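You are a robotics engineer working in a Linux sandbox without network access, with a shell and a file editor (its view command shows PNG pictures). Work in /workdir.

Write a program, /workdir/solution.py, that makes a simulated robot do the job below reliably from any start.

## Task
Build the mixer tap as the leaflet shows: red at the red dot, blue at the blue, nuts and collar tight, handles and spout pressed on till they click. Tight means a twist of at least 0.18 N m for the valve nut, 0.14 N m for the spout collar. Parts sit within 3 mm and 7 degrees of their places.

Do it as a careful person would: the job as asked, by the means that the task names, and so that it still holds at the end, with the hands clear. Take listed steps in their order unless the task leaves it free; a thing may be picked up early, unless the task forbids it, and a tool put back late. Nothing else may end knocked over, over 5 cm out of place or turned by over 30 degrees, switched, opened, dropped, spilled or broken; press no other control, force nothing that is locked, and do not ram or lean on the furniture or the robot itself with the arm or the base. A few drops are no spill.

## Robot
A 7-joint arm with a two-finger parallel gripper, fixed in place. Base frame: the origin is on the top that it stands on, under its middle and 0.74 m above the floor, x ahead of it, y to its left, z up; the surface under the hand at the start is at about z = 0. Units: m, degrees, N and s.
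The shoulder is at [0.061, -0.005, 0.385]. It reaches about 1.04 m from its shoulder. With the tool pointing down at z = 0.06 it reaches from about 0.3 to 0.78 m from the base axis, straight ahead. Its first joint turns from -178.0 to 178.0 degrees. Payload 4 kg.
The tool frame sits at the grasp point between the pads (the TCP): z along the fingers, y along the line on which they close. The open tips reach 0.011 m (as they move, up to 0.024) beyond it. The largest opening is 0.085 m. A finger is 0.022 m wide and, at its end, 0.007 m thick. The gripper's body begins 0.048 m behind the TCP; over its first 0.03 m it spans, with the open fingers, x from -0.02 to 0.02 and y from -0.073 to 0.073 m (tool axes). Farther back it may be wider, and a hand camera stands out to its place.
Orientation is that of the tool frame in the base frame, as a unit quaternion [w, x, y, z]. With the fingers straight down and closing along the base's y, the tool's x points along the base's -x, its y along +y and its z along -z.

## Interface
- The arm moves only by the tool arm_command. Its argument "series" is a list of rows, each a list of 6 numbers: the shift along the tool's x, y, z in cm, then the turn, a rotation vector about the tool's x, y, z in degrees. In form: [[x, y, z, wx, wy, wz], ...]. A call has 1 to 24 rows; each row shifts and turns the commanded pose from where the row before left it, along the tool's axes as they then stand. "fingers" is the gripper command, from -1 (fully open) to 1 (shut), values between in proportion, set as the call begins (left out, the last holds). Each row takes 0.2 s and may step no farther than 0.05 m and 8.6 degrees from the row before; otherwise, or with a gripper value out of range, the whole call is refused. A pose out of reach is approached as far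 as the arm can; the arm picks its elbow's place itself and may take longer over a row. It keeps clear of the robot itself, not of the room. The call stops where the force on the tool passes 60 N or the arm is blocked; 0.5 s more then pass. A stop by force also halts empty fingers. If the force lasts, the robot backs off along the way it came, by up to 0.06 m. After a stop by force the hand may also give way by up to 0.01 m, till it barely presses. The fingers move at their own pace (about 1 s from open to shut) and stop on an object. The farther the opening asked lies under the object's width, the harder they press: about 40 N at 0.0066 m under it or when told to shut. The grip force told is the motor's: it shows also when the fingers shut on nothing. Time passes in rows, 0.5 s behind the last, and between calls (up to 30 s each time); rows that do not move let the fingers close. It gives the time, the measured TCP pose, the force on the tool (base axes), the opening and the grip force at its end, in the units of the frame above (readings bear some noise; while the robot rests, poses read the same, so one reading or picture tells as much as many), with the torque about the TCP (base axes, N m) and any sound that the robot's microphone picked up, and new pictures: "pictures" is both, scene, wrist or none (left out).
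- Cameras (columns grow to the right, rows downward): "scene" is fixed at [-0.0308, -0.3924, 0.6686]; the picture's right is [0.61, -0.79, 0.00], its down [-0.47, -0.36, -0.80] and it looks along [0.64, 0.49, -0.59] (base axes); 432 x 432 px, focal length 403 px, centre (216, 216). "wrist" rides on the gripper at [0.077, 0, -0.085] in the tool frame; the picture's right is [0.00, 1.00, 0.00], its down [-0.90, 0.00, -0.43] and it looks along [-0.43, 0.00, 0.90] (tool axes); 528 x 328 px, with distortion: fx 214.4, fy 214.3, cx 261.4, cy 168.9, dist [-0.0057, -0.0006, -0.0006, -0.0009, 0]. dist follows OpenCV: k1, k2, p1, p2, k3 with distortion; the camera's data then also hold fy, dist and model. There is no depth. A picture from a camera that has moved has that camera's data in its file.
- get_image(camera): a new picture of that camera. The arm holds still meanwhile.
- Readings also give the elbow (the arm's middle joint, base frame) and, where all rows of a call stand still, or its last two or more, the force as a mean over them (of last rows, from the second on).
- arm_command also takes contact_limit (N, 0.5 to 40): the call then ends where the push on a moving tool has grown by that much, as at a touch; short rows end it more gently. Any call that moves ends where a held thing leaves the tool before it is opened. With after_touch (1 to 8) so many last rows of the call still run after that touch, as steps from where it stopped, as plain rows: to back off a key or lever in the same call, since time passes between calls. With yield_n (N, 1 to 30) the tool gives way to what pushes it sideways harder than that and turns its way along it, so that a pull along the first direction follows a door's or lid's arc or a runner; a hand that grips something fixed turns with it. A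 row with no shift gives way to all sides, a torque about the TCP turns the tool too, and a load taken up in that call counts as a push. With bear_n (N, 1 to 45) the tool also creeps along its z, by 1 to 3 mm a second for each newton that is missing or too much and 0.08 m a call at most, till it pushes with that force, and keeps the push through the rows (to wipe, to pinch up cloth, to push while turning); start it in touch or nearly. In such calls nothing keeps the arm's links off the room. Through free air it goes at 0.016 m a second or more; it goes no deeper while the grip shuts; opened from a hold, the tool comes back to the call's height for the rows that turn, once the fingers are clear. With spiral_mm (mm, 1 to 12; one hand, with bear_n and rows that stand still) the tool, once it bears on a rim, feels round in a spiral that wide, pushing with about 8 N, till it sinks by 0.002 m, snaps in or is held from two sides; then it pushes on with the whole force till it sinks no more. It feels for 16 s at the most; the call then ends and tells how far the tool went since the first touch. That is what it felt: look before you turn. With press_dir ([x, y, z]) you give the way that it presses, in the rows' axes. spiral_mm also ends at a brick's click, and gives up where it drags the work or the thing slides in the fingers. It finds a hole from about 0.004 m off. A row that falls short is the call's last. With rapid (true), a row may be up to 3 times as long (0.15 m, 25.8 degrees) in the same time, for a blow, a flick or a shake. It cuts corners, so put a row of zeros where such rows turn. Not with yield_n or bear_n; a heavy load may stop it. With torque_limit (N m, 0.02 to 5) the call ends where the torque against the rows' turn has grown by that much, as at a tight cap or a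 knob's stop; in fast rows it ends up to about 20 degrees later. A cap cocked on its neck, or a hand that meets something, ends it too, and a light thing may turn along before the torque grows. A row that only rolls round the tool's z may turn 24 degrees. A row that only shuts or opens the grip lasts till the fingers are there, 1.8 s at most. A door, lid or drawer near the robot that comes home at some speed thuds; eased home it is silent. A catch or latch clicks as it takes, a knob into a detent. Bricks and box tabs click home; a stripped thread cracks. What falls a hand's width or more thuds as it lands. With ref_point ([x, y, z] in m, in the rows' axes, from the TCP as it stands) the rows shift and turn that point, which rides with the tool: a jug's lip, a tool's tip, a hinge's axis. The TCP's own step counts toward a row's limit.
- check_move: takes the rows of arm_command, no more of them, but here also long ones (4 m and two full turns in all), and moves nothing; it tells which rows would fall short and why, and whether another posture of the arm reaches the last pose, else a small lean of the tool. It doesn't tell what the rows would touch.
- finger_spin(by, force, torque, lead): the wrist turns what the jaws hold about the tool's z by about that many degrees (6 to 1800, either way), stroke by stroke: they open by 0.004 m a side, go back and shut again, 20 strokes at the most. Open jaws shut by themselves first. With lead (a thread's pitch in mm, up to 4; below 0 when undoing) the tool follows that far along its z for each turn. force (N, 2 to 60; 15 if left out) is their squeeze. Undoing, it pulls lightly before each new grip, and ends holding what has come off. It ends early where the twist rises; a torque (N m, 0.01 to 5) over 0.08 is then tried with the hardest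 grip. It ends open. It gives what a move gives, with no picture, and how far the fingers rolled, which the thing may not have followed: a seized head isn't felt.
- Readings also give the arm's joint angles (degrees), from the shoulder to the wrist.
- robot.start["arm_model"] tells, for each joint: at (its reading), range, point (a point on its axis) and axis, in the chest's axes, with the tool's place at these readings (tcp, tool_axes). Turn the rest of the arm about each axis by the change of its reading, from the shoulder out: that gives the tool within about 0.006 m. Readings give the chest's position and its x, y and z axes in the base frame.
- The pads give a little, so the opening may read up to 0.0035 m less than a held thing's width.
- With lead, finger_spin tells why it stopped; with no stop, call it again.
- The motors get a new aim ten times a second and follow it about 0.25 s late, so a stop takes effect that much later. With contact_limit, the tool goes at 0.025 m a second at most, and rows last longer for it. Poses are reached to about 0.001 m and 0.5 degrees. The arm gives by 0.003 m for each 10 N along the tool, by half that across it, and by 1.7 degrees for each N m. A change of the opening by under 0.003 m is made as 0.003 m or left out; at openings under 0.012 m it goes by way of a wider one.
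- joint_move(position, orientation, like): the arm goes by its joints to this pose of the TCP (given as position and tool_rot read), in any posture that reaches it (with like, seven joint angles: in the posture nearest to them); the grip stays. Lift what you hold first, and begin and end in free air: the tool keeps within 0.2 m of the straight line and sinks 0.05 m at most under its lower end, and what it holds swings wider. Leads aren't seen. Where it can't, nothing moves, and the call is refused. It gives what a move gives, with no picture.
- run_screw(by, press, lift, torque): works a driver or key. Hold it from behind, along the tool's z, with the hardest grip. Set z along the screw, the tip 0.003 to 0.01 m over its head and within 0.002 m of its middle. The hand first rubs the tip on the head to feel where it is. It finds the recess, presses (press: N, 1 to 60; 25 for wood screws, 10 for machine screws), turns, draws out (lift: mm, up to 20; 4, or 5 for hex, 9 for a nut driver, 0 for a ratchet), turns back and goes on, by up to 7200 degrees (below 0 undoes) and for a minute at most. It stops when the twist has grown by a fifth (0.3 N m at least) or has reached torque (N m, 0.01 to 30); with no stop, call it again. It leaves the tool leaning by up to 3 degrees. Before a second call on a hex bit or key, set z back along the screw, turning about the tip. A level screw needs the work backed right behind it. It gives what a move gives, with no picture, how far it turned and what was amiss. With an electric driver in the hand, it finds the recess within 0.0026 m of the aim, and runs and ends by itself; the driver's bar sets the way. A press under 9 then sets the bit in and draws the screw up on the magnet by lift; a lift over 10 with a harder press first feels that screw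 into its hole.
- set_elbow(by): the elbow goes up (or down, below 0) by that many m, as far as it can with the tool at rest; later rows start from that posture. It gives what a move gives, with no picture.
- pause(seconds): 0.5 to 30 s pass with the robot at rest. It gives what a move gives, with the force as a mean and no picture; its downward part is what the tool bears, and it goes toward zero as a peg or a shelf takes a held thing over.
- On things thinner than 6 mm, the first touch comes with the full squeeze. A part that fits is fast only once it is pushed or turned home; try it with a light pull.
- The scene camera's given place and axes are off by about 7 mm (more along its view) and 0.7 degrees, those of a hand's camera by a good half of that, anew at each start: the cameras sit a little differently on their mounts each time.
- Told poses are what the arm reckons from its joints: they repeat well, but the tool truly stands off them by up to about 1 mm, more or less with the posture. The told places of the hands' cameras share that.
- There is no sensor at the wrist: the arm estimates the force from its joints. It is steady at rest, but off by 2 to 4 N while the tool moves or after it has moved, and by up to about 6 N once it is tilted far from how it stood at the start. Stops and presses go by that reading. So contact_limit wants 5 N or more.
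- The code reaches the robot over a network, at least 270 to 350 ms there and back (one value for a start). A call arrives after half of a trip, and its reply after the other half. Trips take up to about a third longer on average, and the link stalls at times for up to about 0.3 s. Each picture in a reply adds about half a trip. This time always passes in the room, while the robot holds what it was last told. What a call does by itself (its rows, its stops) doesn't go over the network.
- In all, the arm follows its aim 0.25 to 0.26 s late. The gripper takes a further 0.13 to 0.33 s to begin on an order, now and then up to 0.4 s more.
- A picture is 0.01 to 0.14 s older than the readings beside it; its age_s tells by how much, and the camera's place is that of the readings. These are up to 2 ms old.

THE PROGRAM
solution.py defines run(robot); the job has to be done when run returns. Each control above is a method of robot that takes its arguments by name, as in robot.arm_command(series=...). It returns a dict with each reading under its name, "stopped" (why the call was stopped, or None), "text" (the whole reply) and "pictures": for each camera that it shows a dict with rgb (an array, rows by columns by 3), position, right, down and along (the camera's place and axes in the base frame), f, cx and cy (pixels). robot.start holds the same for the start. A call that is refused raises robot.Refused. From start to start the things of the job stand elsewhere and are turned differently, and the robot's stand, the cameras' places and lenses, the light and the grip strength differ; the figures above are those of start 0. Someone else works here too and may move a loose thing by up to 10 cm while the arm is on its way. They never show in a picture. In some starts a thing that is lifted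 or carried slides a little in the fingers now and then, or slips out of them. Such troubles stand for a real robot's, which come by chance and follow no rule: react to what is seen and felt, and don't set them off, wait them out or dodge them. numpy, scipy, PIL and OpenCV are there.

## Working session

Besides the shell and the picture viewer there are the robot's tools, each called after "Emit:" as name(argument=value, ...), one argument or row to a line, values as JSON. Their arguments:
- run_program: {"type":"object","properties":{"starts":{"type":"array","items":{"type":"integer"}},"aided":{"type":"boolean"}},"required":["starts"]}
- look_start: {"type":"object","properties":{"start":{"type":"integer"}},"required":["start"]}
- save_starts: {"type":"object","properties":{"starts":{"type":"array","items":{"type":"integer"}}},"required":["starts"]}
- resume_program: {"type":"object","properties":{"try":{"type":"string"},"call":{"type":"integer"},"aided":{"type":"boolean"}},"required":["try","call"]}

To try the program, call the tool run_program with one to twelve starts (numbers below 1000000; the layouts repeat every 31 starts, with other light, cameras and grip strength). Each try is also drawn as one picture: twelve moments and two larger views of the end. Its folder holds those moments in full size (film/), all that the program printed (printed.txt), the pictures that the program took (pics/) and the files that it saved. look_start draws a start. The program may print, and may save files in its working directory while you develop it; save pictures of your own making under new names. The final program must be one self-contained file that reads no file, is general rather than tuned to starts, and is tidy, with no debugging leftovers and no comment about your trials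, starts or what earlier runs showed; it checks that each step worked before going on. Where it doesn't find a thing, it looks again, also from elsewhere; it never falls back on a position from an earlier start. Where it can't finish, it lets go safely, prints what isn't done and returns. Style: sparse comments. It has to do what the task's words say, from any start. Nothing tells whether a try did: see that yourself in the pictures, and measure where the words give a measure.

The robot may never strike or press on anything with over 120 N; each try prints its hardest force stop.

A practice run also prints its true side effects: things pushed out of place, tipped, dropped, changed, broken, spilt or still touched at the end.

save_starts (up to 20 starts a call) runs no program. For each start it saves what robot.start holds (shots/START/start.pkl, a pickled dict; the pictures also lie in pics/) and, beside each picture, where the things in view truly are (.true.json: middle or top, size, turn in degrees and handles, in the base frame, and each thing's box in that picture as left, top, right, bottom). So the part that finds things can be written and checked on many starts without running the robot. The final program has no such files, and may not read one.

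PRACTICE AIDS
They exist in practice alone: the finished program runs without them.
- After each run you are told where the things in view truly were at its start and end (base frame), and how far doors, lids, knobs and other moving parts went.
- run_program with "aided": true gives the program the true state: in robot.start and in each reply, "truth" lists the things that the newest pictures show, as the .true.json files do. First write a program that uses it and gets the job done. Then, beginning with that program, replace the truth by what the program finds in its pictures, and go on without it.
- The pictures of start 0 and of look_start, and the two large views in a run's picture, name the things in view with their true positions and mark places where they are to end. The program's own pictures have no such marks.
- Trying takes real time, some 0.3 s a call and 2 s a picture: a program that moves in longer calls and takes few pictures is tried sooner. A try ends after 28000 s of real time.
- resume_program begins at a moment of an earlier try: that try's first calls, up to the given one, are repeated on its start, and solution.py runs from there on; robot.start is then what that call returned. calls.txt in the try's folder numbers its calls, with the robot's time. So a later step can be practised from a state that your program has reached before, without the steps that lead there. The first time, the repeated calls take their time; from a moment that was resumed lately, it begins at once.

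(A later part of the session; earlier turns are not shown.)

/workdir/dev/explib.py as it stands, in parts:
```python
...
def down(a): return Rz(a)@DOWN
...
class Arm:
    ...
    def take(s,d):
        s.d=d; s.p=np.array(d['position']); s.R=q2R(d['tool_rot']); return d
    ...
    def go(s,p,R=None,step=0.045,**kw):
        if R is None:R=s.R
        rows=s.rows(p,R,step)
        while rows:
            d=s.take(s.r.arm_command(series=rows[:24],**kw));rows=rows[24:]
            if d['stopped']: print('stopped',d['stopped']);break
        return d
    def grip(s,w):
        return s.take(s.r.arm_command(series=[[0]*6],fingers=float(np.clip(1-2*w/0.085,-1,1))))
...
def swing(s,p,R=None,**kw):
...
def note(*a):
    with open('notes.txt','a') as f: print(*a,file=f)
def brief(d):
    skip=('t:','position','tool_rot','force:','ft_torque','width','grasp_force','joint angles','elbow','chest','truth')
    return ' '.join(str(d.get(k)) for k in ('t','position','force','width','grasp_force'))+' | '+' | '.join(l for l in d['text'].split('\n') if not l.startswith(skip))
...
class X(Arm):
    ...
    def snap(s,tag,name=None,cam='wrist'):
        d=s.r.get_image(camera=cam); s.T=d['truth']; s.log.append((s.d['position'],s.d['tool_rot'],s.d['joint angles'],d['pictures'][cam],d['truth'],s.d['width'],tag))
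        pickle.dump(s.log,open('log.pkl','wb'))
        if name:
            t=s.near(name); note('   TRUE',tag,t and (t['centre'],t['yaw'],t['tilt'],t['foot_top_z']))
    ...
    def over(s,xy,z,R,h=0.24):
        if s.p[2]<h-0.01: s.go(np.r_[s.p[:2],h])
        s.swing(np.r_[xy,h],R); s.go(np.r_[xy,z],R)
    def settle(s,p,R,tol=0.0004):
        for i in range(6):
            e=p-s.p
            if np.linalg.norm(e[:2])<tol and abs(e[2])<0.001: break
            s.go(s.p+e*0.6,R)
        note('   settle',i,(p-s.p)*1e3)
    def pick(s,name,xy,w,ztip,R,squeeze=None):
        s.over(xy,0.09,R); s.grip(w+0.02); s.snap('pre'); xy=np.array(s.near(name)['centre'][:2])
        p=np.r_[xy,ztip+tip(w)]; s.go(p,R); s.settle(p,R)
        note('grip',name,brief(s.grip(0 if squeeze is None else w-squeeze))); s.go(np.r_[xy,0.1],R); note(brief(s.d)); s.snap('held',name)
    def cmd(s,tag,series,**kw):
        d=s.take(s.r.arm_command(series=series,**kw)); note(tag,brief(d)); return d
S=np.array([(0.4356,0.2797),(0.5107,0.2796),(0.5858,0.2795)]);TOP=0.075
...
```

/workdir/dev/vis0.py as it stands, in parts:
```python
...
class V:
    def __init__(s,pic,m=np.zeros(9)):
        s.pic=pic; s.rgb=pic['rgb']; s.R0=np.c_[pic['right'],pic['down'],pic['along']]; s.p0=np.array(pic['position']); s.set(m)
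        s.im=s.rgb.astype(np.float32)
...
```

View /workdir/tmp/a.png

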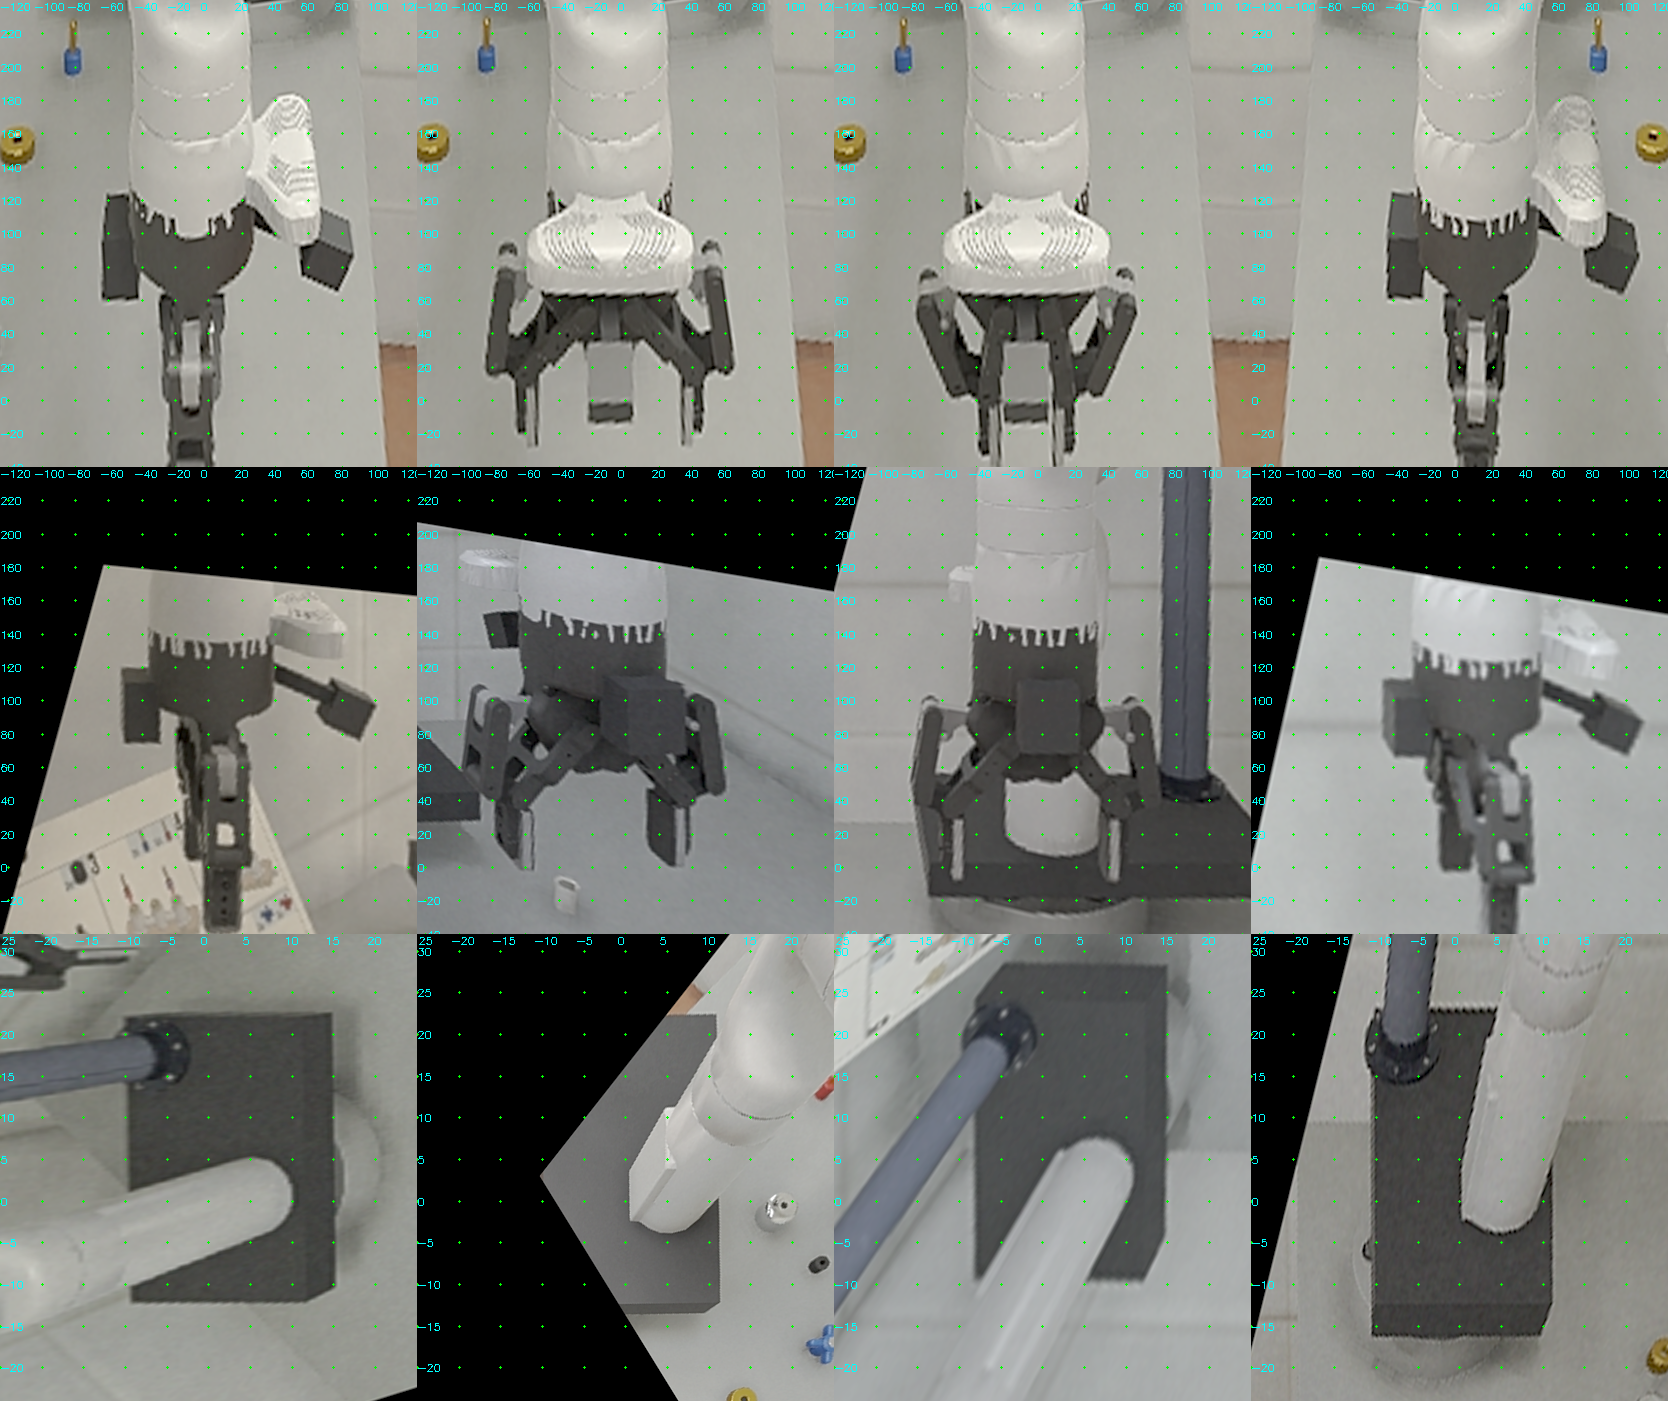

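```bash
mkdir -p /workdir/src && cd /workdir && cat > src/10_base.py <<'EOF'
"""Builds the mixer tap in the leaflet's order: seals, cartridges, nuts, bush, collar, shrouds,
handles, spout. Lengths are in metres, angles in degrees."""
from dataclasses import dataclass

import cv2
import numpy as np
from scipy import ndimage
from scipy.optimize import least_squares, linear_sum_assignment
from scipy.spatial.transform import Rotation

EX, EY, UP = np.eye(3)


class Trouble(Exception):
    """A step did not work out."""


# ---------------------------------------------------------------- geometry

def unit(v):
    return v / np.maximum(np.linalg.norm(v, axis=-1, keepdims=True), 1e-12)


def wrap(angle, period=360.0):
    return (angle + period / 2) % period - period / 2


def heading(v):
    return float(np.degrees(np.arctan2(v[1], v[0])))


def angle_between(a, b):
    return float(np.degrees(np.arccos(np.clip(unit(a) @ unit(b), -1, 1))))


def turn(axis, angle):
    return Rotation.from_rotvec(np.asarray(axis, float) * np.radians(angle)).as_matrix()


def lattice(*axes):
    return np.stack(np.meshgrid(*axes, indexing="ij"), -1).reshape(-1, len(axes)).astype(float)


def span(low, high, step):
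    return np.linspace(low, high, int(np.ceil((high - low) / step - 1e-9)) + 1)


class Pose:
    def __init__(self, p=(0, 0, 0), R=None):
        self.p = np.array(p, float)
        self.R = np.eye(3) if R is None else np.array(R, float)

    def __matmul__(self, other):
        return Pose(self.out(other.p), self.R @ other.R)

    def out(self, points):
        return np.asarray(points) @ self.R.T + self.p

    def into(self, points):
        return (np.asarray(points) - self.p) @ self.R

    def inverse(self):
        return Pose(-self.p @ self.R, self.R.T)

    def shifted(self, shift):
        return Pose(self.p + shift, self.R)

    def at_height(self, z):
        return Pose([self.p[0], self.p[1], z], self.R)

    def turned(self, axis, angle, about=None):
        about = self.p if about is None else about
        R = turn(axis, angle)
        return Pose(about + R @ (self.p - about), R @ self.R)

    def gap(self, other):
        """Distance and angle to another pose."""
        angle = np.degrees(Rotation.from_matrix(self.R.T @ other.R).magnitude())
        return np.linalg.norm(other.p - self.p), angle

    @property
    def yaw(self):
        return heading(self.R[:, 0])


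def standing(xy, z=0.0, yaw=0.0):
    return Pose([xy[0], xy[1], z], turn(UP, yaw))


def hanging(xy, z, yaw):
    """A tool pose with the fingers straight down and the camera towards yaw."""
    return Pose([xy[0], xy[1], z], turn(UP, yaw) @ np.diag([1.0, -1.0, -1.0]))


class Shape:
    """Edge model of a thing: circles (radius, centre), rods (radius, from, to), straight edges."""

    def __init__(self, circles=(), rods=(), lines=()):
        def point(v):
            return UP * v if np.isscalar(v) else np.array(v, float)
        self.circles = [(r, point(c)) for r, c in circles]
        self.rods = [(r, point(a), point(b)) for r, a, b in rods]
        self.lines = [(point(a), point(b)) for a, b in lines]

    def outline(self, eye, step):
        """Points and tangents of the edges that are seen from eye, in the thing's own frame."""
        points, tangents, lines = [], [], list(self.lines)
        for r, centre in self.circles:
            a = np.linspace(0, 2 * np.pi, max(8, int(2 * np.pi * r / step)), endpoint=False)
            points.append(centre + r * np.c_[np.cos(a), np.sin(a), 0 * a])
            tangents.append(np.c_[-np.sin(a), np.cos(a), 0 * a])
        for r, a, b in self.rods:
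            side = r * unit(np.cross(b - a, eye - a))
            lines += [(a + side, b + side), (a - side, b - side)]
        for a, b in lines:
            n = max(1, round(np.linalg.norm(b - a) / step))
            points.append(a + np.outer((np.arange(n) + 0.5) / n, b - a))
            tangents.append(np.tile(unit(b - a), (n, 1)))
        points, tangents = np.vstack(points), np.vstack(tangents)
        seen = ~self.hides(points, eye)
        return points[seen], tangents[seen]

    def hides(self, points, eye, grow=-0.0003):
        """Which points have one of the rods between them and eye."""
        ray = unit(eye - points)
        hidden = np.zeros(len(points), bool)
        for r, a, b in self.rods:
            axis = unit(b - a)
            height, climb = (points - a) @ axis, ray @ axis + 1e-9
            offset, drift = points - a - np.outer(height, axis), ray - np.outer(climb, axis)
            speed = (drift ** 2).sum(1) + 1e-12
            nearest = -(offset * drift).sum(1) / speed
            chord = nearest ** 2 - ((offset ** 2).sum(1) - (r + grow) ** 2) / speed
            half = np.sqrt(np.maximum(chord, 0))
            ends = np.sort([(-grow - height) / climb,
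                            (np.linalg.norm(b - a) + grow - height) / climb], axis=0)
            enter = np.maximum(np.maximum(nearest - half, ends[0]), 0)
            hidden |= enter < np.minimum(nearest + half, ends[1])
        return hidden

    def skin(self, step=0.006):
        """Points on the rods' surfaces."""
        points = []
        for r, a, b in self.rods:
            u = unit(np.cross(b - a, [0.3, 0.5, 0.8]))
            v = unit(np.cross(b - a, u))
            angles = np.linspace(0, 2 * np.pi, max(8, int(2 * np.pi * r / step)), endpoint=False)
            ring = r * (np.outer(np.cos(angles), u) + np.outer(np.sin(angles), v))
            points += [a + t * unit(b - a) + ring for t in span(0, np.linalg.norm(b - a), step)]
            points += [a + ring[::2] / 2, b + ring[::2] / 2]
        return np.vstack(points)


def loop(corners):
    return list(zip(corners, corners[1:] + corners[:1]))


def rectangle(half_x, half_y, z):
    return loop([(-half_x, -half_y, z), (half_x, -half_y, z), (half_x, half_y, z), (-half_x, half_y, z)])


EOF
cat > src/30_shot.py <<'EOF'
# ---------------------------------------------------------------- pictures

class Shot:
    """A picture and its camera; mount corrects the told place, axes and focal length."""

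    def __init__(self, picture, mount=None, tool=None, opening=None):
        self.picture, self.tool, self.opening = picture, tool, opening
        self.told = Pose(picture["position"], np.c_[picture["right"], picture["down"], picture["along"]])
        self.centre = np.array([picture["cx"], picture["cy"]], float)
        self.dist = np.array(picture.get("dist", np.zeros(5)), float)
        self.remount(np.zeros(7) if mount is None else mount)
        self.rgb = cv2.GaussianBlur(np.asarray(picture["rgb"], np.float32), (0, 0), 0.6)
        self.open = self._not_hand(7 if mount is None else 2)
        self.dx = cv2.Sobel(self.rgb, cv2.CV_32F, 1, 0) / 8
        self.dy = cv2.Sobel(self.rgb, cv2.CV_32F, 0, 1) / 8
        xx, xy, yy = (self.dx ** 2).sum(2), (self.dx * self.dy).sum(2), (self.dy ** 2).sum(2)
        self.grain = 3 * np.sqrt(np.median((xx + yy)[self.open > 0])) + 1.5
        scale = self.open / (xx + yy + self.grain ** 2)
        self.busy = (xx + yy) * scale
        self.edge = np.dstack([(xx - yy) * scale, 2 * xy * scale])
        self.colour = self._colours()

    def remount(self, mount):
        self.eye = self.told @ Pose(mount[:3], Rotation.from_rotvec(mount[3:6]).as_matrix())
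        f = self.picture["f"]
        self.focal = np.array([f, self.picture.get("fy", f)]) * (1 + mount[6])

    def _not_hand(self, margin):
        mask = np.ones(self.rgb.shape[:2], np.uint8)
        if self.tool is not None:
            for low, high in finger_boxes(self.opening):
                corners = self.pixels(self.tool.out(lattice(*zip(low, high))))
                cv2.fillConvexPoly(mask, cv2.convexHull(np.rint(corners).astype(np.int32)), 0)
        return cv2.erode(mask, np.ones((2 * margin + 1,) * 2, np.uint8)).astype(np.float32)

    def _colours(self):
        """How much each pixel is of each colour, against the grey of the table."""
        pixels = self.rgb[self.open > 0][::7]
        dull = pixels[np.ptp(pixels, axis=1) <= 0.25 * pixels.max(1)]
        grey = np.median(dull if len(dull) > 100 else pixels, axis=0)
        r, g, b = np.moveaxis((self.rgb + 4) / (grey + 4), 2, 0)
        top = np.maximum(np.maximum(r, g), b)

        def ramp(value, low, high):
            return np.clip((value - low) / (high - low), 0, 1)
        yellow = (g - b) / (g + b)
        warm = ramp((g - b) / np.maximum(r - b, 0.01), 0.3, 0.45)
        tint = ramp(1 - np.minimum(np.minimum(r, g), b) / top, 0.25, 0.45)
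        dark = ramp(top, 0.7, 0.5)
        return {"red": ramp((r - g) / (r + g), 0.12, 0.25) * (1 - warm),
                "blue": ramp((b - r) / (b + r), 0.1, 0.25),
                "brass": ramp(yellow, 0.15, 0.35) * warm,
                "wood": ramp(yellow, 0.06, 0.15) * warm,
                "black": dark * (1 - tint),
                "pale": (1 - dark) * (1 - tint)}

    def pixels(self, points):
        q = self.eye.into(points)
        depth = np.maximum(q[..., 2], 1e-3)
        x, y = np.clip(q[..., 0] / depth, -2.5, 2.5), np.clip(q[..., 1] / depth, -2.5, 2.5)
        k1, k2, p1, p2, k3 = self.dist
        rr = x * x + y * y
        gain = 1 + rr * (k1 + rr * (k2 + rr * k3))
        return np.stack([x * gain + 2 * p1 * x * y + p2 * (rr + 2 * x * x),
                         y * gain + p1 * (rr + 2 * y * y) + 2 * p2 * x * y], -1) * self.focal + self.centre

    def normals(self, points, tangents):
        along = unit(self.pixels(points + 1e-4 * tangents) - self.pixels(points))
        return np.c_[-along[:, 1], along[:, 0]]

    def pixel_size(self, point):
        return max(self.eye.into(point)[2], 0.02) / self.focal[0]

    def read(self, layer, points):
        return sample(layer, self.pixels(points))

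    def sees(self, points):
        return self.read(self.open, points) > 0.99


def sample(layer, pixels):
    flat = np.asarray(pixels, np.float32).reshape(-1, 2)
    block = np.pad(flat, ((0, -len(flat) % 256), (0, 0))).reshape(-1, 256, 2)
    values = cv2.remap(layer, block, None, cv2.INTER_LINEAR).reshape(-1, *layer.shape[2:])
    return values[:len(flat)].reshape(np.shape(pixels)[:-1] + layer.shape[2:])


def edge_scores(shot, shape, pose, shifts, spacing=2.0):
    """How well the picture's edges follow the outline at each shift, and how much of it is in view."""
    points, tangents = shape.outline(pose.into(shot.eye.p), spacing * shot.pixel_size(pose.p))
    points = pose.out(points)
    n = shot.normals(points, tangents @ pose.R.T)
    pixels = shot.pixels(points + shifts[:, None])
    agree = (sample(shot.edge, pixels) * np.c_[n[:, 0] ** 2 - n[:, 1] ** 2, 2 * n[:, 0] * n[:, 1]]).sum(2)
    return agree.mean(1), sample(shot.open, pixels).mean(1)


def search(shots, shape, poses, shifts, spacing=2.0):
    """The best of the poses, each tried at all shifts, and its score."""
    best = (poses[0], -1.0)
    for pose in poses:
        agree, seen = np.sum([edge_scores(s, shape, pose, shifts, spacing) for s in shots], axis=0)
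        scores = agree / np.maximum(seen, 0.6)
        if scores.max() > best[1]:
            best = (pose.shifted(shifts[scores.argmax()]), float(scores.max()))
    return best


def level_shifts(reach, step):
    return lattice(span(-reach, reach, step), span(-reach, reach, step), [0])


def match(shots, shape, pose):
    return search(shots, shape, [pose], np.zeros((1, 3)))[1]


def trace(shot, shape, pose, reach):
    """Pairs outline points with the picture's nearest edges: points, pixels, normals, weights."""
    points, tangents = shape.outline(pose.into(shot.eye.p), 1.5 * shot.pixel_size(pose.p))
    pixels = shot.pixels(pose.out(points))
    normals = shot.normals(pose.out(points), tangents @ pose.R.T)
    offsets = span(-reach, reach, 0.5)
    probes = pixels[:, None] + offsets[:, None] * normals[:, None]
    across = (sample(shot.dx, probes) * normals[:, None, :1] + sample(shot.dy, probes) * normals[:, None, 1:])
    slope = ndimage.gaussian_filter1d(np.linalg.norm(across, axis=2), 0.8, axis=1, mode="nearest")
    before, here, after = slope[:, :-2], slope[:, 1:-1], slope[:, 2:]
    peaks = ((here > before) & (here >= after)) * here ** 2 / (here ** 2 + (2 * shot.grain) ** 2)
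    row = np.arange(len(points))
    col = (peaks * np.exp(-(offsets[1:-1] / reach) ** 2)).argmax(1)
    a, b, c = before[row, col], here[row, col], after[row, col]
    offset = offsets[1:-1][col] + np.clip(0.25 * (c - a) / np.maximum(2 * b - a - c, 1e-6), -0.5, 0.5)
    found = pixels + offset[:, None] * normals
    return points, found, normals, peaks[row, col] * (sample(shot.open, found) > 0.99)


def misfit(shot, pose, pairs):
    points, found, normals, weights = pairs
    return ((shot.pixels(pose.out(points)) - found) * normals).sum(1) * weights


def refine(shots, shape, pose, slides=(EX, EY), spins=(), about=None):
    """Fits the pose to the edges, sliding along and spinning about the given axes only."""
    def moved(x):
        new = pose
        for axis, angle in zip(spins, x[len(slides):]):
            new = new.turned(axis, angle, about)
        return new.shifted(x[:len(slides)] @ np.array(slides) / 1000)

    x = np.zeros(len(slides) + len(spins))
    for reach in (3.0, 2.0, 2.0):
        pairs = [trace(s, shape, moved(x), reach) for s in shots]

        def residuals(x):
            new = moved(x)
            return np.concatenate([misfit(s, new, p) for s, p in zip(shots, pairs)] + [0.02 * x])
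        x = least_squares(residuals, x, loss="cauchy", f_scale=0.5, max_nfev=12).x
    return moved(x)


EOF
cat > src/20_kit.py <<'EOF'
# ---------------------------------------------------------------- the hand

FULL_OPENING = 0.085


def tip_reach(opening):
    """How far the finger tips stand beyond the TCP; they swing on links."""
    return np.sqrt(0.0575 ** 2 - (opening / 2 - 0.0055) ** 2) - 0.0332


def finger_boxes(opening):
    """Pads, links and palm as (low, high) corners in the tool frame."""
    tip, inner = tip_reach(opening), opening / 2
    boxes = [((-0.02, -0.07, -0.11), (0.02, 0.07, -0.048))]
    for half, near, far, back, front in ((0.011, inner, inner + 0.008, tip - 0.02, tip),
                                         (0.011, inner, inner + 0.014, tip - 0.04, tip - 0.02),
                                         (0.02, inner, inner + 0.031, tip - 0.058, tip - 0.038),
                                         (0.02, inner / 2, min(inner + 0.045, 0.074), -0.06, tip - 0.055)):
        boxes += [((-half, near, back), (half, far, front)), ((-half, -far, back), (half, -near, front))]
    return boxes


EOF
cat > dev/lib.py <<'EOF'
import glob,sys,pickle,json,time
for _f in sorted(glob.glob('/workdir/src/*.py')): exec(compile(open(_f).read(),_f,'exec'))
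np.set_printoptions(precision=4,suppress=True,linewidth=200)
def save(n,im): cv2.imwrite('/workdir/tmp/'+n+'.png',np.ascontiguousarray(im[...,::-1]) if im.ndim==3 else im)
def grid(ims,n):
    ims=list(ims)
    while len(ims)%n: ims.append(ims[0]*0)
    return np.vstack([np.hstack(ims[i:i+n]) for i in range(0,len(ims),n)])
def toolpose(p,q): return Pose(p,Rotation.from_quat([q[1],q[2],q[3],q[0]]).as_matrix())
def draw(shot,items,centre=None,half=40,k=4,text=''):
    im=shot.picture['rgb']
    if centre is None: o=np.zeros(2);size=(int(im.shape[1]*k),int(im.shape[0]*k))
    else: o=np.rint(shot.pixels(centre))-half;size=(int(2*half*k),)*2
    out=cv2.warpAffine(im,np.array([[k,0,-o[0]*k],[0,k,-o[1]*k]],float),size,flags=cv2.INTER_CUBIC)
    for shape,pose in items:
        P,T=shape.outline(pose.into(shot.eye.p),max(1.5,5/k)*shot.pixel_size(pose.p)); P=pose.out(P)
        for (u,v),s in zip((shot.pixels(P)-o)*k,shot.sees(P)):
            if s: cv2.circle(out,(int(round(u*4)),int(round(v*4))),2,(0,255,0),-1,cv2.LINE_AA,2)
    cv2.putText(out,text,(2,12),0,0.42,(255,255,0))
    return out
EOF
cat > tmp/t.py <<'EOF'
import sys; sys.path.insert(0,'/workdir/dev')
from lib import *
L=pickle.load(open('runs/007_start3/log.pkl','rb'))
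m=np.r_[np.load('tmp/m3.npy')[:6],0]
def body(g):
    top,ro,ri,rmo,rmi,dz,dy,dr,sp,hx,hy=g
    return Shape([(ro,(s*sp,0,top)) for s in(-1,1)]+[(ri,(s*sp,0,top)) for s in(-1,1)]+[(rmo,top),(rmi,top)]+[(dr,(s*sp,-dy,dz)) for s in(-1,1)],
       [],rectangle(hx,hy,dz))
g=np.array([0.0745,0.0138,0.0107,0.015,0.012,0.016,0.0368,0.0058,0.075,0.12,0.046])
occ=Shape([],[(0.021,(s*.075,0,0.014),(s*.075,0,0.06)) for s in(-1,0,1)]+[(0.013,(s*.075,0,0.06),(s*.075,0,0.069)) for s in(-1,0,1)])
shots=[Shot(l[3],m,toolpose(l[0],l[1]),l[5]) for l in L[:20]]
x=np.r_[m,0.5107,0.2796,-0.05,g]
for it,reach in enumerate((5,4,3,3,2,2,2)):
    for s in shots:s.remount(x[:7])
    pose=standing(x[7:9],0,x[9]);sh=body(x[10:]);pairs=[];Js=[]
    for s in shots:
        p=list(trace(s,sh,pose,reach)); p[3]=p[3]*~occ.hides(p[0],pose.into(s.eye.p)); pairs.append(p)
        P=p[0];J=np.zeros((len(P),3,11));g=x[10:]
        top=P[:,2]>0.05; cx=np.round(P[:,0]/g[8]).clip(-1,1); edge=~top&((abs(abs(P[:,0])-g[9])<1e-7)|(abs(abs(P[:,1])-g[10])<1e-7)); dot=~top&~edge
        rad=P-np.c_[cx*g[8],-g[6]*dot,P[:,2]];r=np.linalg.norm(rad,axis=1);rad=unit(rad)
        J[top,2,0]=1;J[~top,2,5]=1;J[dot,1,6]=-1;J[~edge,0,8]=cx[~edge]
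        for k in (1,2,3,4,7): q=~edge&(abs(r-g[k])<1e-7);J[q,:,k]=rad[q]
        q=edge&(abs(abs(P[:,0])-g[9])<1e-7);J[q,0,9]=np.sign(P[q,0]);q=edge&~q;J[q,1,10]=np.sign(P[q,1]);Js.append(J)
        p[3]=p[3]*np.where(edge,0.3,1)
    g0=x[10:].copy()
    def res(x):
        pose=standing(x[7:9],0,x[9]);o=[]
        for s,p,J in zip(shots,pairs,Js):
            s.remount(x[:7]);o.append(misfit(s,pose,[p[0]+J@(x[10:]-g0)]+p[1:]))
        return np.concatenate(o)
    r=least_squares(res,x,loss='cauchy',f_scale=0.5,x_scale='jac');x=r.x
    print(x[:3]*1e3,np.degrees(x[3:6]),x[6],x[7:10],x[10:]*1e3,np.median(abs(r.fun[r.fun!=0])))
np.save('tmp/m3b.npy',x[:7])
pose=standing(x[7:9],0,x[9])
save('a',grid([draw(shots[i],[(body(x[10:]),pose)],pose.out([0,0,0.03]),130,3) for i in (14,19)],2))
EOF
python3 tmp/t.py
```

```text
[ 2.9311  5.0149 -5.9557] [-0.1844 -0.0283  0.378 ] 0.003722911388387791 [ 0.5104  0.2794 -0.0392] [ 71.8139  13.7659  10.7243  14.9055  12.0685  14.0226  36.6363   5.897   74.9852 123.9685  44.5445] 0.10392361205913152
[ 2.9306  4.8236 -5.8006] [-0.1754 -0.0284  0.3655] 0.004767927536517768 [ 0.5104  0.2793 -0.0514] [ 71.2438  13.9276  10.6144  15.0048  11.9879  13.704   36.5656   5.925   74.9581 124.1295  44.4175] 0.09064959296357351
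[ 2.8873  4.7617 -5.7981] [-0.1762 -0.0183  0.3618] 0.005154591745436547 [ 0.5104  0.2792 -0.048 ] [ 71.1213  13.9972  10.6014  15.0773  11.9748  13.6651  36.5558   5.9273  74.9559 124.1268  44.4377] 0.08619599321939837
[ 2.8864  4.7569 -5.8035] [-0.1771 -0.0189  0.3618] 0.005222476133664866 [ 0.5104  0.2792 -0.0499] [ 71.1192  14.0096  10.6011  15.0778  11.9748  13.6681  36.5513   5.9258  74.9531 124.1233  44.4371] 0.08607379388670369
[ 2.8427  4.6599 -5.763 ] [-0.1992 -0.0123  0.3612] 0.004851254574765846 [ 0.5104  0.2792 -0.0522] [ 71.0659  14.0436  10.5988  15.1231  11.9697  13.7944  36.5872   5.927   74.9548 124.0819  44.4389] 0.07883066196311392
[ 2.8253  4.6423 -5.76  ] [-0.2047 -0.0088  0.3616] 0.004750157411729441 [ 0.5104  0.2792 -0.0524] [ 71.0598  14.0547  10.5983  15.1299  11.9693  13.8393  36.5947   5.9259  74.9504 124.0696  44.4323] 0.07964858931885936
[ 2.8213  4.6436 -5.7551] [-0.2053 -0.0077  0.3621] 0.004697053208479633 [ 0.5104  0.2792 -0.0527] [ 71.0627  14.0571  10.5979  15.1347  11.9691  13.8462  36.5951   5.9265  74.9519 124.0726  44.4307] 0.0798094084966964
```

View /workdir/tmp/a.png

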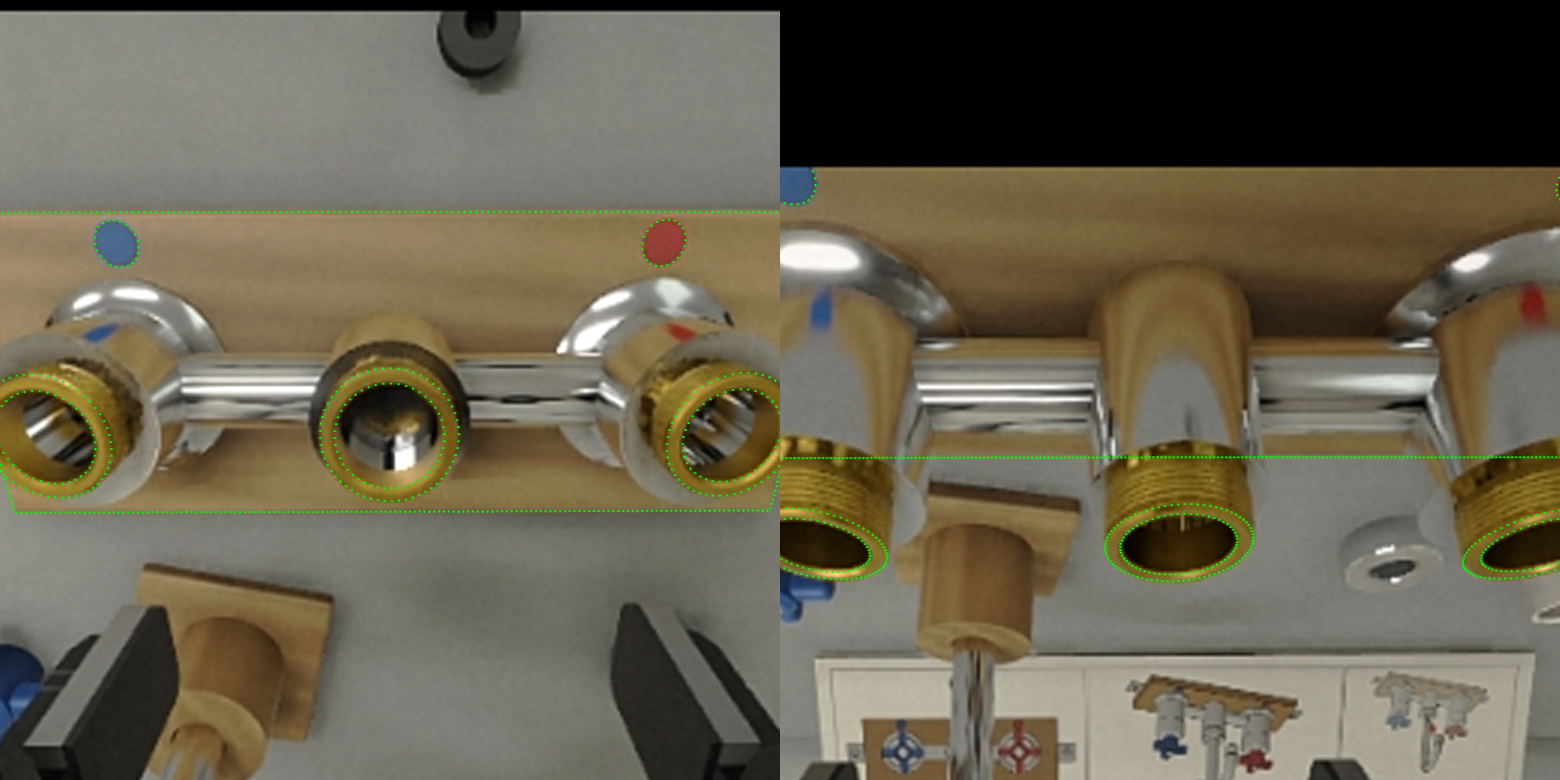

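```bash
cd /workdir && cat > tmp/t.py <<'EOF'
import sys; sys.path.insert(0,'/workdir/dev')
from lib import *
from scipy.optimize import minimize
m=np.load('tmp/m3b.npy')
L=[]
for r in ('005','007','008','009','011'):
    L+=[l for l in pickle.load(open(f'runs/{r}_start3/log.pkl','rb')) if l[3]['rgb'].shape[1]==528 and (r not in('008','009') or l[6]=='pre')]
shots=[Shot(l[3],m,toolpose(l[0],l[1]),l[5] if len(l)>5 else .085) for l in L]
def sc(s,sh,pose):
    P,T=sh.outline(pose.into(s.eye.p),0.7*s.pixel_size(pose.p));P=pose.out(P);n=s.normals(P,T@pose.R.T);px=s.pixels(P)
    g=np.linalg.norm(sample(s.dx,px)*n[:,:1]+sample(s.dy,px)*n[:,1:],axis=1)
    return (np.sqrt(g)*sample(s.open,px)).mean()
def handle(g):
    hub,ht,cap,cz,ar,az,al=g
    return Shape([(hub,0.0005),(cap,cz)],[(hub,0,ht)]+[(ar,turn(UP,a)@[0.012,0,az],turn(UP,a)@[al,0,az]) for a in (0,90,180,270)])
def spout(g):
    r,R,zc,ze,ra,za=g
    P=[(0,0,0.048)]+[(R-R*np.cos(a),0,zc+R*np.sin(a)) for a in np.linspace(0,np.pi,11)]+[(2*R,0,za)]
    return Shape([],[(r,a,b) for a,b in zip(P,P[1:])]+[(ra,(2*R,0,za),(2*R,0,ze))])
M=dict(
seal=((.488,.194,0),lambda g:Shape([(g[0],0.0005),(g[0],g[1]),(g[2],g[1])],[(g[0],0,g[1])]),[9.7,14,3.7]),
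cart=((.704,.035,0),lambda g:Shape([(g[0],0.0005),(g[0],g[1]),(g[2],g[3])],[(g[0],0,g[1]),(g[2],g[1],g[3])]),[10,19,4,53]),
nut=((.284,.22,0),lambda g:Shape([(g[0],0.0005),(g[0],g[1]),(g[2],g[1])],[(g[0],0,g[1])]),[17.8,14,5.5]),
bush=((.332,.407,0),lambda g:Shape([(g[0],0.0005),(g[0],g[1]),(g[2],g[1])],[(g[0],0,g[1])]),[11,27,8]),
collar=((.406,.396,0),lambda g:Shape([(g[0],0.0005),(g[0],g[1]),(g[2],g[1])],[(g[0],0,g[1])]),[19.3,14,9]),
shroud=((.474,.024,0),lambda g:Shape([(g[0],0.0005),(g[3],g[4]),(g[2],0.027)],[(g[0],0,g[1])]),[22,21,5,20,25]),
handle=((.283,.304,9),handle,[12,24,7.5,28,5.5,18.5,25]),
block=((.573,.391,-12),lambda g:Shape([(g[0],g[1]),(g[0],g[3])],[(g[0],0,g[1])],rectangle(g[2],g[2],g[3])),[19,48,35,6]),
spout=((.573,.391,168),spout,[8,46,119,95,10,112]),
)
ims=[]
for name,(c,f,g) in M.items():
    pose=standing(c,0,c[2]);top=pose.out([0.045,0,0.13]) if name=='spout' else pose.p+[0,0,.015]
    ss=sorted([s for s,l in zip(shots,L) if s.sees(top) and (name=='spout' or s.sees(pose.p)) and (name not in('spout','block') or len(l)<7 or l[6]!='pre')],key=lambda s:np.linalg.norm(s.eye.p-top))[:9 if name in('spout','block') else 5]
    def P(x):
        p=standing(np.array(c[:2])+x[:2]/1e3,0,c[2]+x[2]*(name in('spout','block')))
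        return p.turned(p.R[:,1],1.0) if name=='spout' else p
    x0=np.r_[0,0,0,g]
    r=minimize(lambda x:-sum(sc(s,f(x[3:]/1e3),P(x)) for s in ss)+0.002*((x-x0)**2).sum(),x0,method='Powell',bounds=[(v-5,v+5) if name=='spout' else (v-2.5,v+2.5) for v in x0],options=dict(xtol=0.03,ftol=1e-3))
    print(name,np.round(r.x,1),[round(match([s],f(r.x[3:]/1e3),P(r.x)),2) for s in ss])
    for s in ss[:4]:
        h=int((0.08 if name=='spout' else 0.05 if name=='block' else 0.035)/s.pixel_size(top));ims.append(cv2.resize(draw(s,[(f(r.x[3:]/1e3),P(r.x))],top,h,100/h),(200,200)))
save('a',grid(ims,8))
EOF
time python3 tmp/t.py
```

```text
seal [-0.1 -0.9 -0.   9.9 13.8  3.7] [0.74, 0.89, 0.91, 0.91, 0.7]
cart [ 0.3 -0.9 -0.   9.6 18.9  3.9 52.5] [0.81, 0.8, 0.83, 0.82, 0.83]
nut [-0.2 -0.5 -0.  17.  13.8  6.2] [0.56, 0.85, 0.81, -0.0, 0.88]
bush [-0.1  0.4 -0.  11.2 26.5  8.6] [0.55, 0.91, 0.72, 0.93, 0.82]
collar [ 0.1 -0.7 -0.  18.5 13.7  9. ] [0.83, 0.79, 0.49, 0.69, 0.55]
shroud [ 0.5 -0.2 -0.  22.3 19.4  4.9 19.7 25.7] [0.52, 0.58, 0.56, 0.58, 0.56]
handle [-0.1  0.4 -0.  12.3 24.5  7.2 27.7  5.7 17.  24.3] [0.66, 0.77, 0.67, 0.72, 0.74]
block [ 0.8  0.3  0.1 21.5 46.9 34.7  5.9] [0.52, 0.66, 0.58, 0.65, 0.67, 0.12, 0.42, 0.45, 0.58]
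spout [  0.9   0.1   0.3   7.9  44.8 117.6  94.1   8.  111.8] [0.65, 0.58, 0.55, 0.57, 0.41, 0.48, 0.34, 0.5, 0.55]
real	0m25.260s
user	0m24.050s
sys	0m1.344s
```

View /workdir/tmp/a.png

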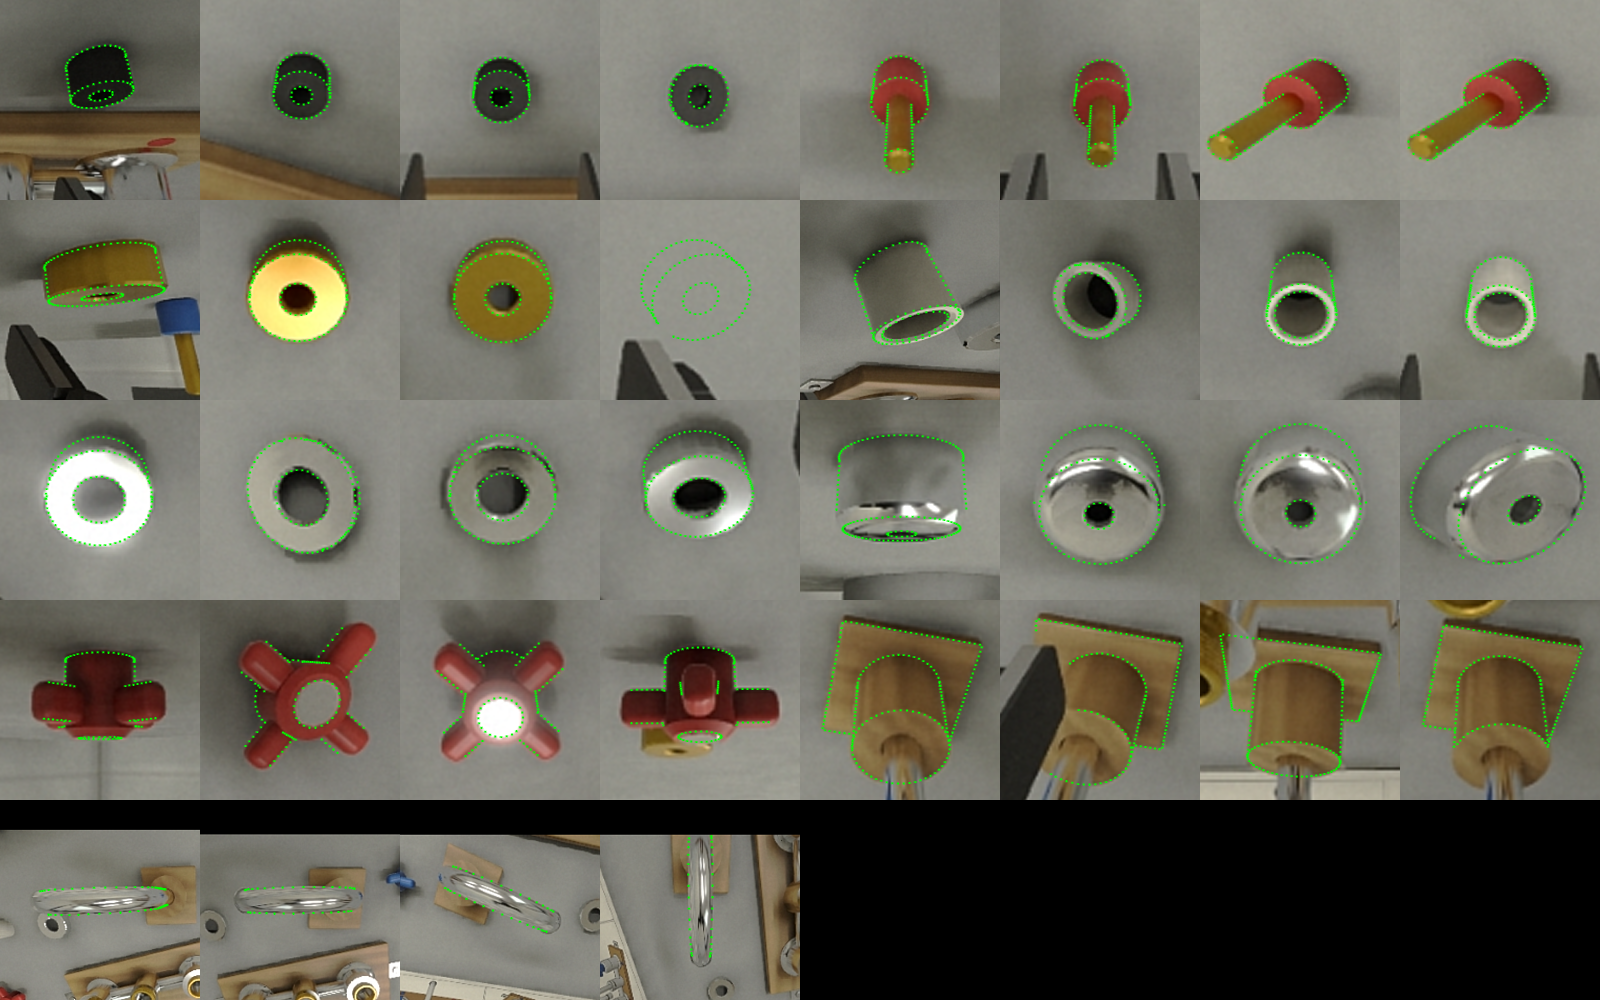

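```bash
cd /workdir && cat dev/explib.py - > solution.py <<'EOF'
def run(robot):
    a=X(robot); R=down(90)
    a.swing([0.51,0.2,0.3],R); a.go([0.51,0.2,0.15],R); p0=a.p.copy()
    def c(rows): a.take(robot.arm_command(series=rows)); return np.round((a.p-p0)*1e3,1).tolist()
    note('updown',[c([[0,0,-0.5,0,0,0],[0,0,0.5,0,0,0]]) for i in range(5)])
    note('updown+0.3',[c([[-0.03,0,-0.5,0,0,0],[0,0,0.5,0,0,0]]) for i in range(8)]); p0=p0+[0,0.0024,0]
    note('diag+0.3',[c([[-0.53,0.5,-0.5,0,0,0],[0.5,-0.5,0.5,0,0,0]]) for i in range(8)]); p0=p0+[0,0.0024,0]
    note('diagslow+0.3',[c([[-0.53,0.5,-0.5,0,0,0]]+[[0.1,-0.1,0.1,0,0,0]]*5) for i in range(8)]); p0=p0+[0,0.0024,0]
    note('wait',[c([[0]*6]*5) for i in range(3)])
    note('+0.5',[c([[-0.05,0,0,0,0,0]]) for i in range(8)]); p0=p0+[0,0.004,0]
    note('y+0.5',[c([[0,0.05,0,0,0,0]]) for i in range(8)])
    a.pick('spout bush',[0.332,0.407],0.022,0.014,down(140),0.004)
    a.over(S[1],TOP+0.014+tip(.02)+0.004,R); a.settle(np.r_[S[1],a.p[2]],R)
    note('ins',brief(a.go(np.r_[S[1],TOP+tip(.02)-0.001],R,step=0.003,contact_limit=5)))
    a.grip(0.035)
    a.pick('spout collar',[0.406,0.396],0.039,0.003,down(90))
    a.over(S[1],0.11,R); a.settle(np.r_[S[1],a.p[2]],R)
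    note('ins',brief(a.go(np.r_[S[1],TOP+0.0],R,step=0.003,contact_limit=5))); a.snap('in','spout collar')
    z=a.p[2]
    for i in range(10):
        a.grip(0.049); a.swing(np.r_[S[1],z],down(190)); a.grip(0.035)
        d=a.cmd('turn',[[0,0,0.005,0,0,12]]*12,torque_limit=0.3); note(d['ft_torque'],d['stopped'],np.degrees(np.arctan2(a.R[1,0],a.R[0,0]))); z-=0.0006; a.snap('t','spout collar')
        if d['stopped']: break
    for lim in (0.3,0.3,2,2):
        a.grip(0.049); a.swing(np.r_[S[1],z],down(190)); a.grip(0.0)
        d=a.cmd('tight',[[0,0,0,0,0,2 if lim<1 else 5]]*20,torque_limit=lim); note(d['ft_torque'],d['stopped'],np.degrees(np.arctan2(a.R[1,0],a.R[0,0]))); a.snap('t','spout collar')
    a.grip(0.05); a.go(np.r_[S[1],0.26])
    B=[0.5735,0.391];R=down(168)
    a.over(B,0.22,R,0.26); a.snap('pre','swan spout');a.go(np.r_[B,0.128],R);a.settle(np.r_[B,0.128],R); a.snap('pre','swan spout');note(brief(a.grip(0))); a.snap('grip','swan spout')
    note(brief(a.go(np.r_[B,0.18],R,step=0.005))); a.go(np.r_[B,0.26],R); a.snap('held','swan spout'); note(a.near('spout block'))
    R=down(270); a.over(S[1],0.21,R,0.26); a.settle(np.r_[S[1],0.207],R); a.snap('above','swan spout')
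    note('ins',brief(a.go(np.r_[S[1],0.15],R,step=0.003,contact_limit=5))); a.snap('in','swan spout')
    for f in (10,20,30,40):
        a.cmd('bear',Z*8,bear_n=f); a.snap('bear','swan spout')
    note('open',brief(a.grip(0.05))); a.go(np.r_[S[1],0.28],R); a.snap('rel','swan spout')
EOF
```

```text
(no output)
```

Emit:
run_program(
  starts=[3],
  aided=true,
)

```text
start 3: the program ran to its end; ended at 323 s after 184 calls; force stops 0; side effects: none; picture: runs/012_start3/film.png
truly, at the start (base frame, m): seat seal middle [0.488, 0.194, 0.007], turned -164.0 degrees; red cartridge middle [0.704, 0.035, 0.027], turned -37.0 degrees; valve shroud middle [0.474, 0.024, 0.014], turned -17.0 degrees; seat seal middle [0.842, 0.254, 0.007], turned -94.0 degrees; blue cartridge middle [0.168, 0.186, 0.027], turned 17.0 degrees; valve shroud middle [0.838, 0.374, 0.014], turned 97.0 degrees; spout bush middle [0.332, 0.407, 0.014], turned -107.0 degrees; valve nut middle [0.284, 0.22, 0.007], turned 107.0 degrees; red tap handle middle [0.283, 0.304, 0.014], turned 9.0 degrees; valve nut middle [0.701, 0.204, 0.007], turned -68.0 degrees; blue tap handle middle [0.662, 0.399, 0.014], turned -2.0 degrees; spout collar middle [0.406, 0.396, 0.007], turned 103.0 degrees; swan spout middle [0.527, 0.401, 0.089], turned -102.0 degrees; leaflet middle [0.481, 0.609, 0.133], turned 1.0 degrees; spout block middle [0.573, 0.391, 0.024], turned -12.0 degrees
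truly, at the end (base frame, m): seat seal middle [0.488, 0.194, 0.007], turned -164.0 degrees; red cartridge middle [0.704, 0.035, 0.027], turned -37.0 degrees; valve shroud middle [0.474, 0.024, 0.014], turned -17.0 degrees; seat seal middle [0.842, 0.254, 0.007], turned -94.0 degrees; blue cartridge middle [0.168, 0.186, 0.027], turned 17.0 degrees; valve shroud middle [0.838, 0.374, 0.014], turned 97.0 degrees; valve nut middle [0.284, 0.22, 0.007], turned 107.0 degrees; red tap handle middle [0.283, 0.304, 0.014], turned 9.0 degrees; valve nut middle [0.701, 0.204, 0.007], turned -68.0 degrees; blue tap handle middle [0.662, 0.399, 0.014], turned -2.0 degrees; spout collar middle [0.51, 0.28, 0.071], turned 90.0 degrees; swan spout middle [0.509, 0.234, 0.129], turned -1.0 degrees; spout block middle [0.574, 0.391, 0.024], turned -12.0 degrees; leaflet middle [0.481, 0.609, 0.133], turned 1.0 degrees
stopped stopped in row 6: the force on the tool changed by as much as was asked; the commanded pose now lies on the row's line, as far along as the tool got
stopped stopped in row 15: the force on the tool changed by as much as was asked; the commanded pose now lies on the row's line, as far along as the tool got
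```

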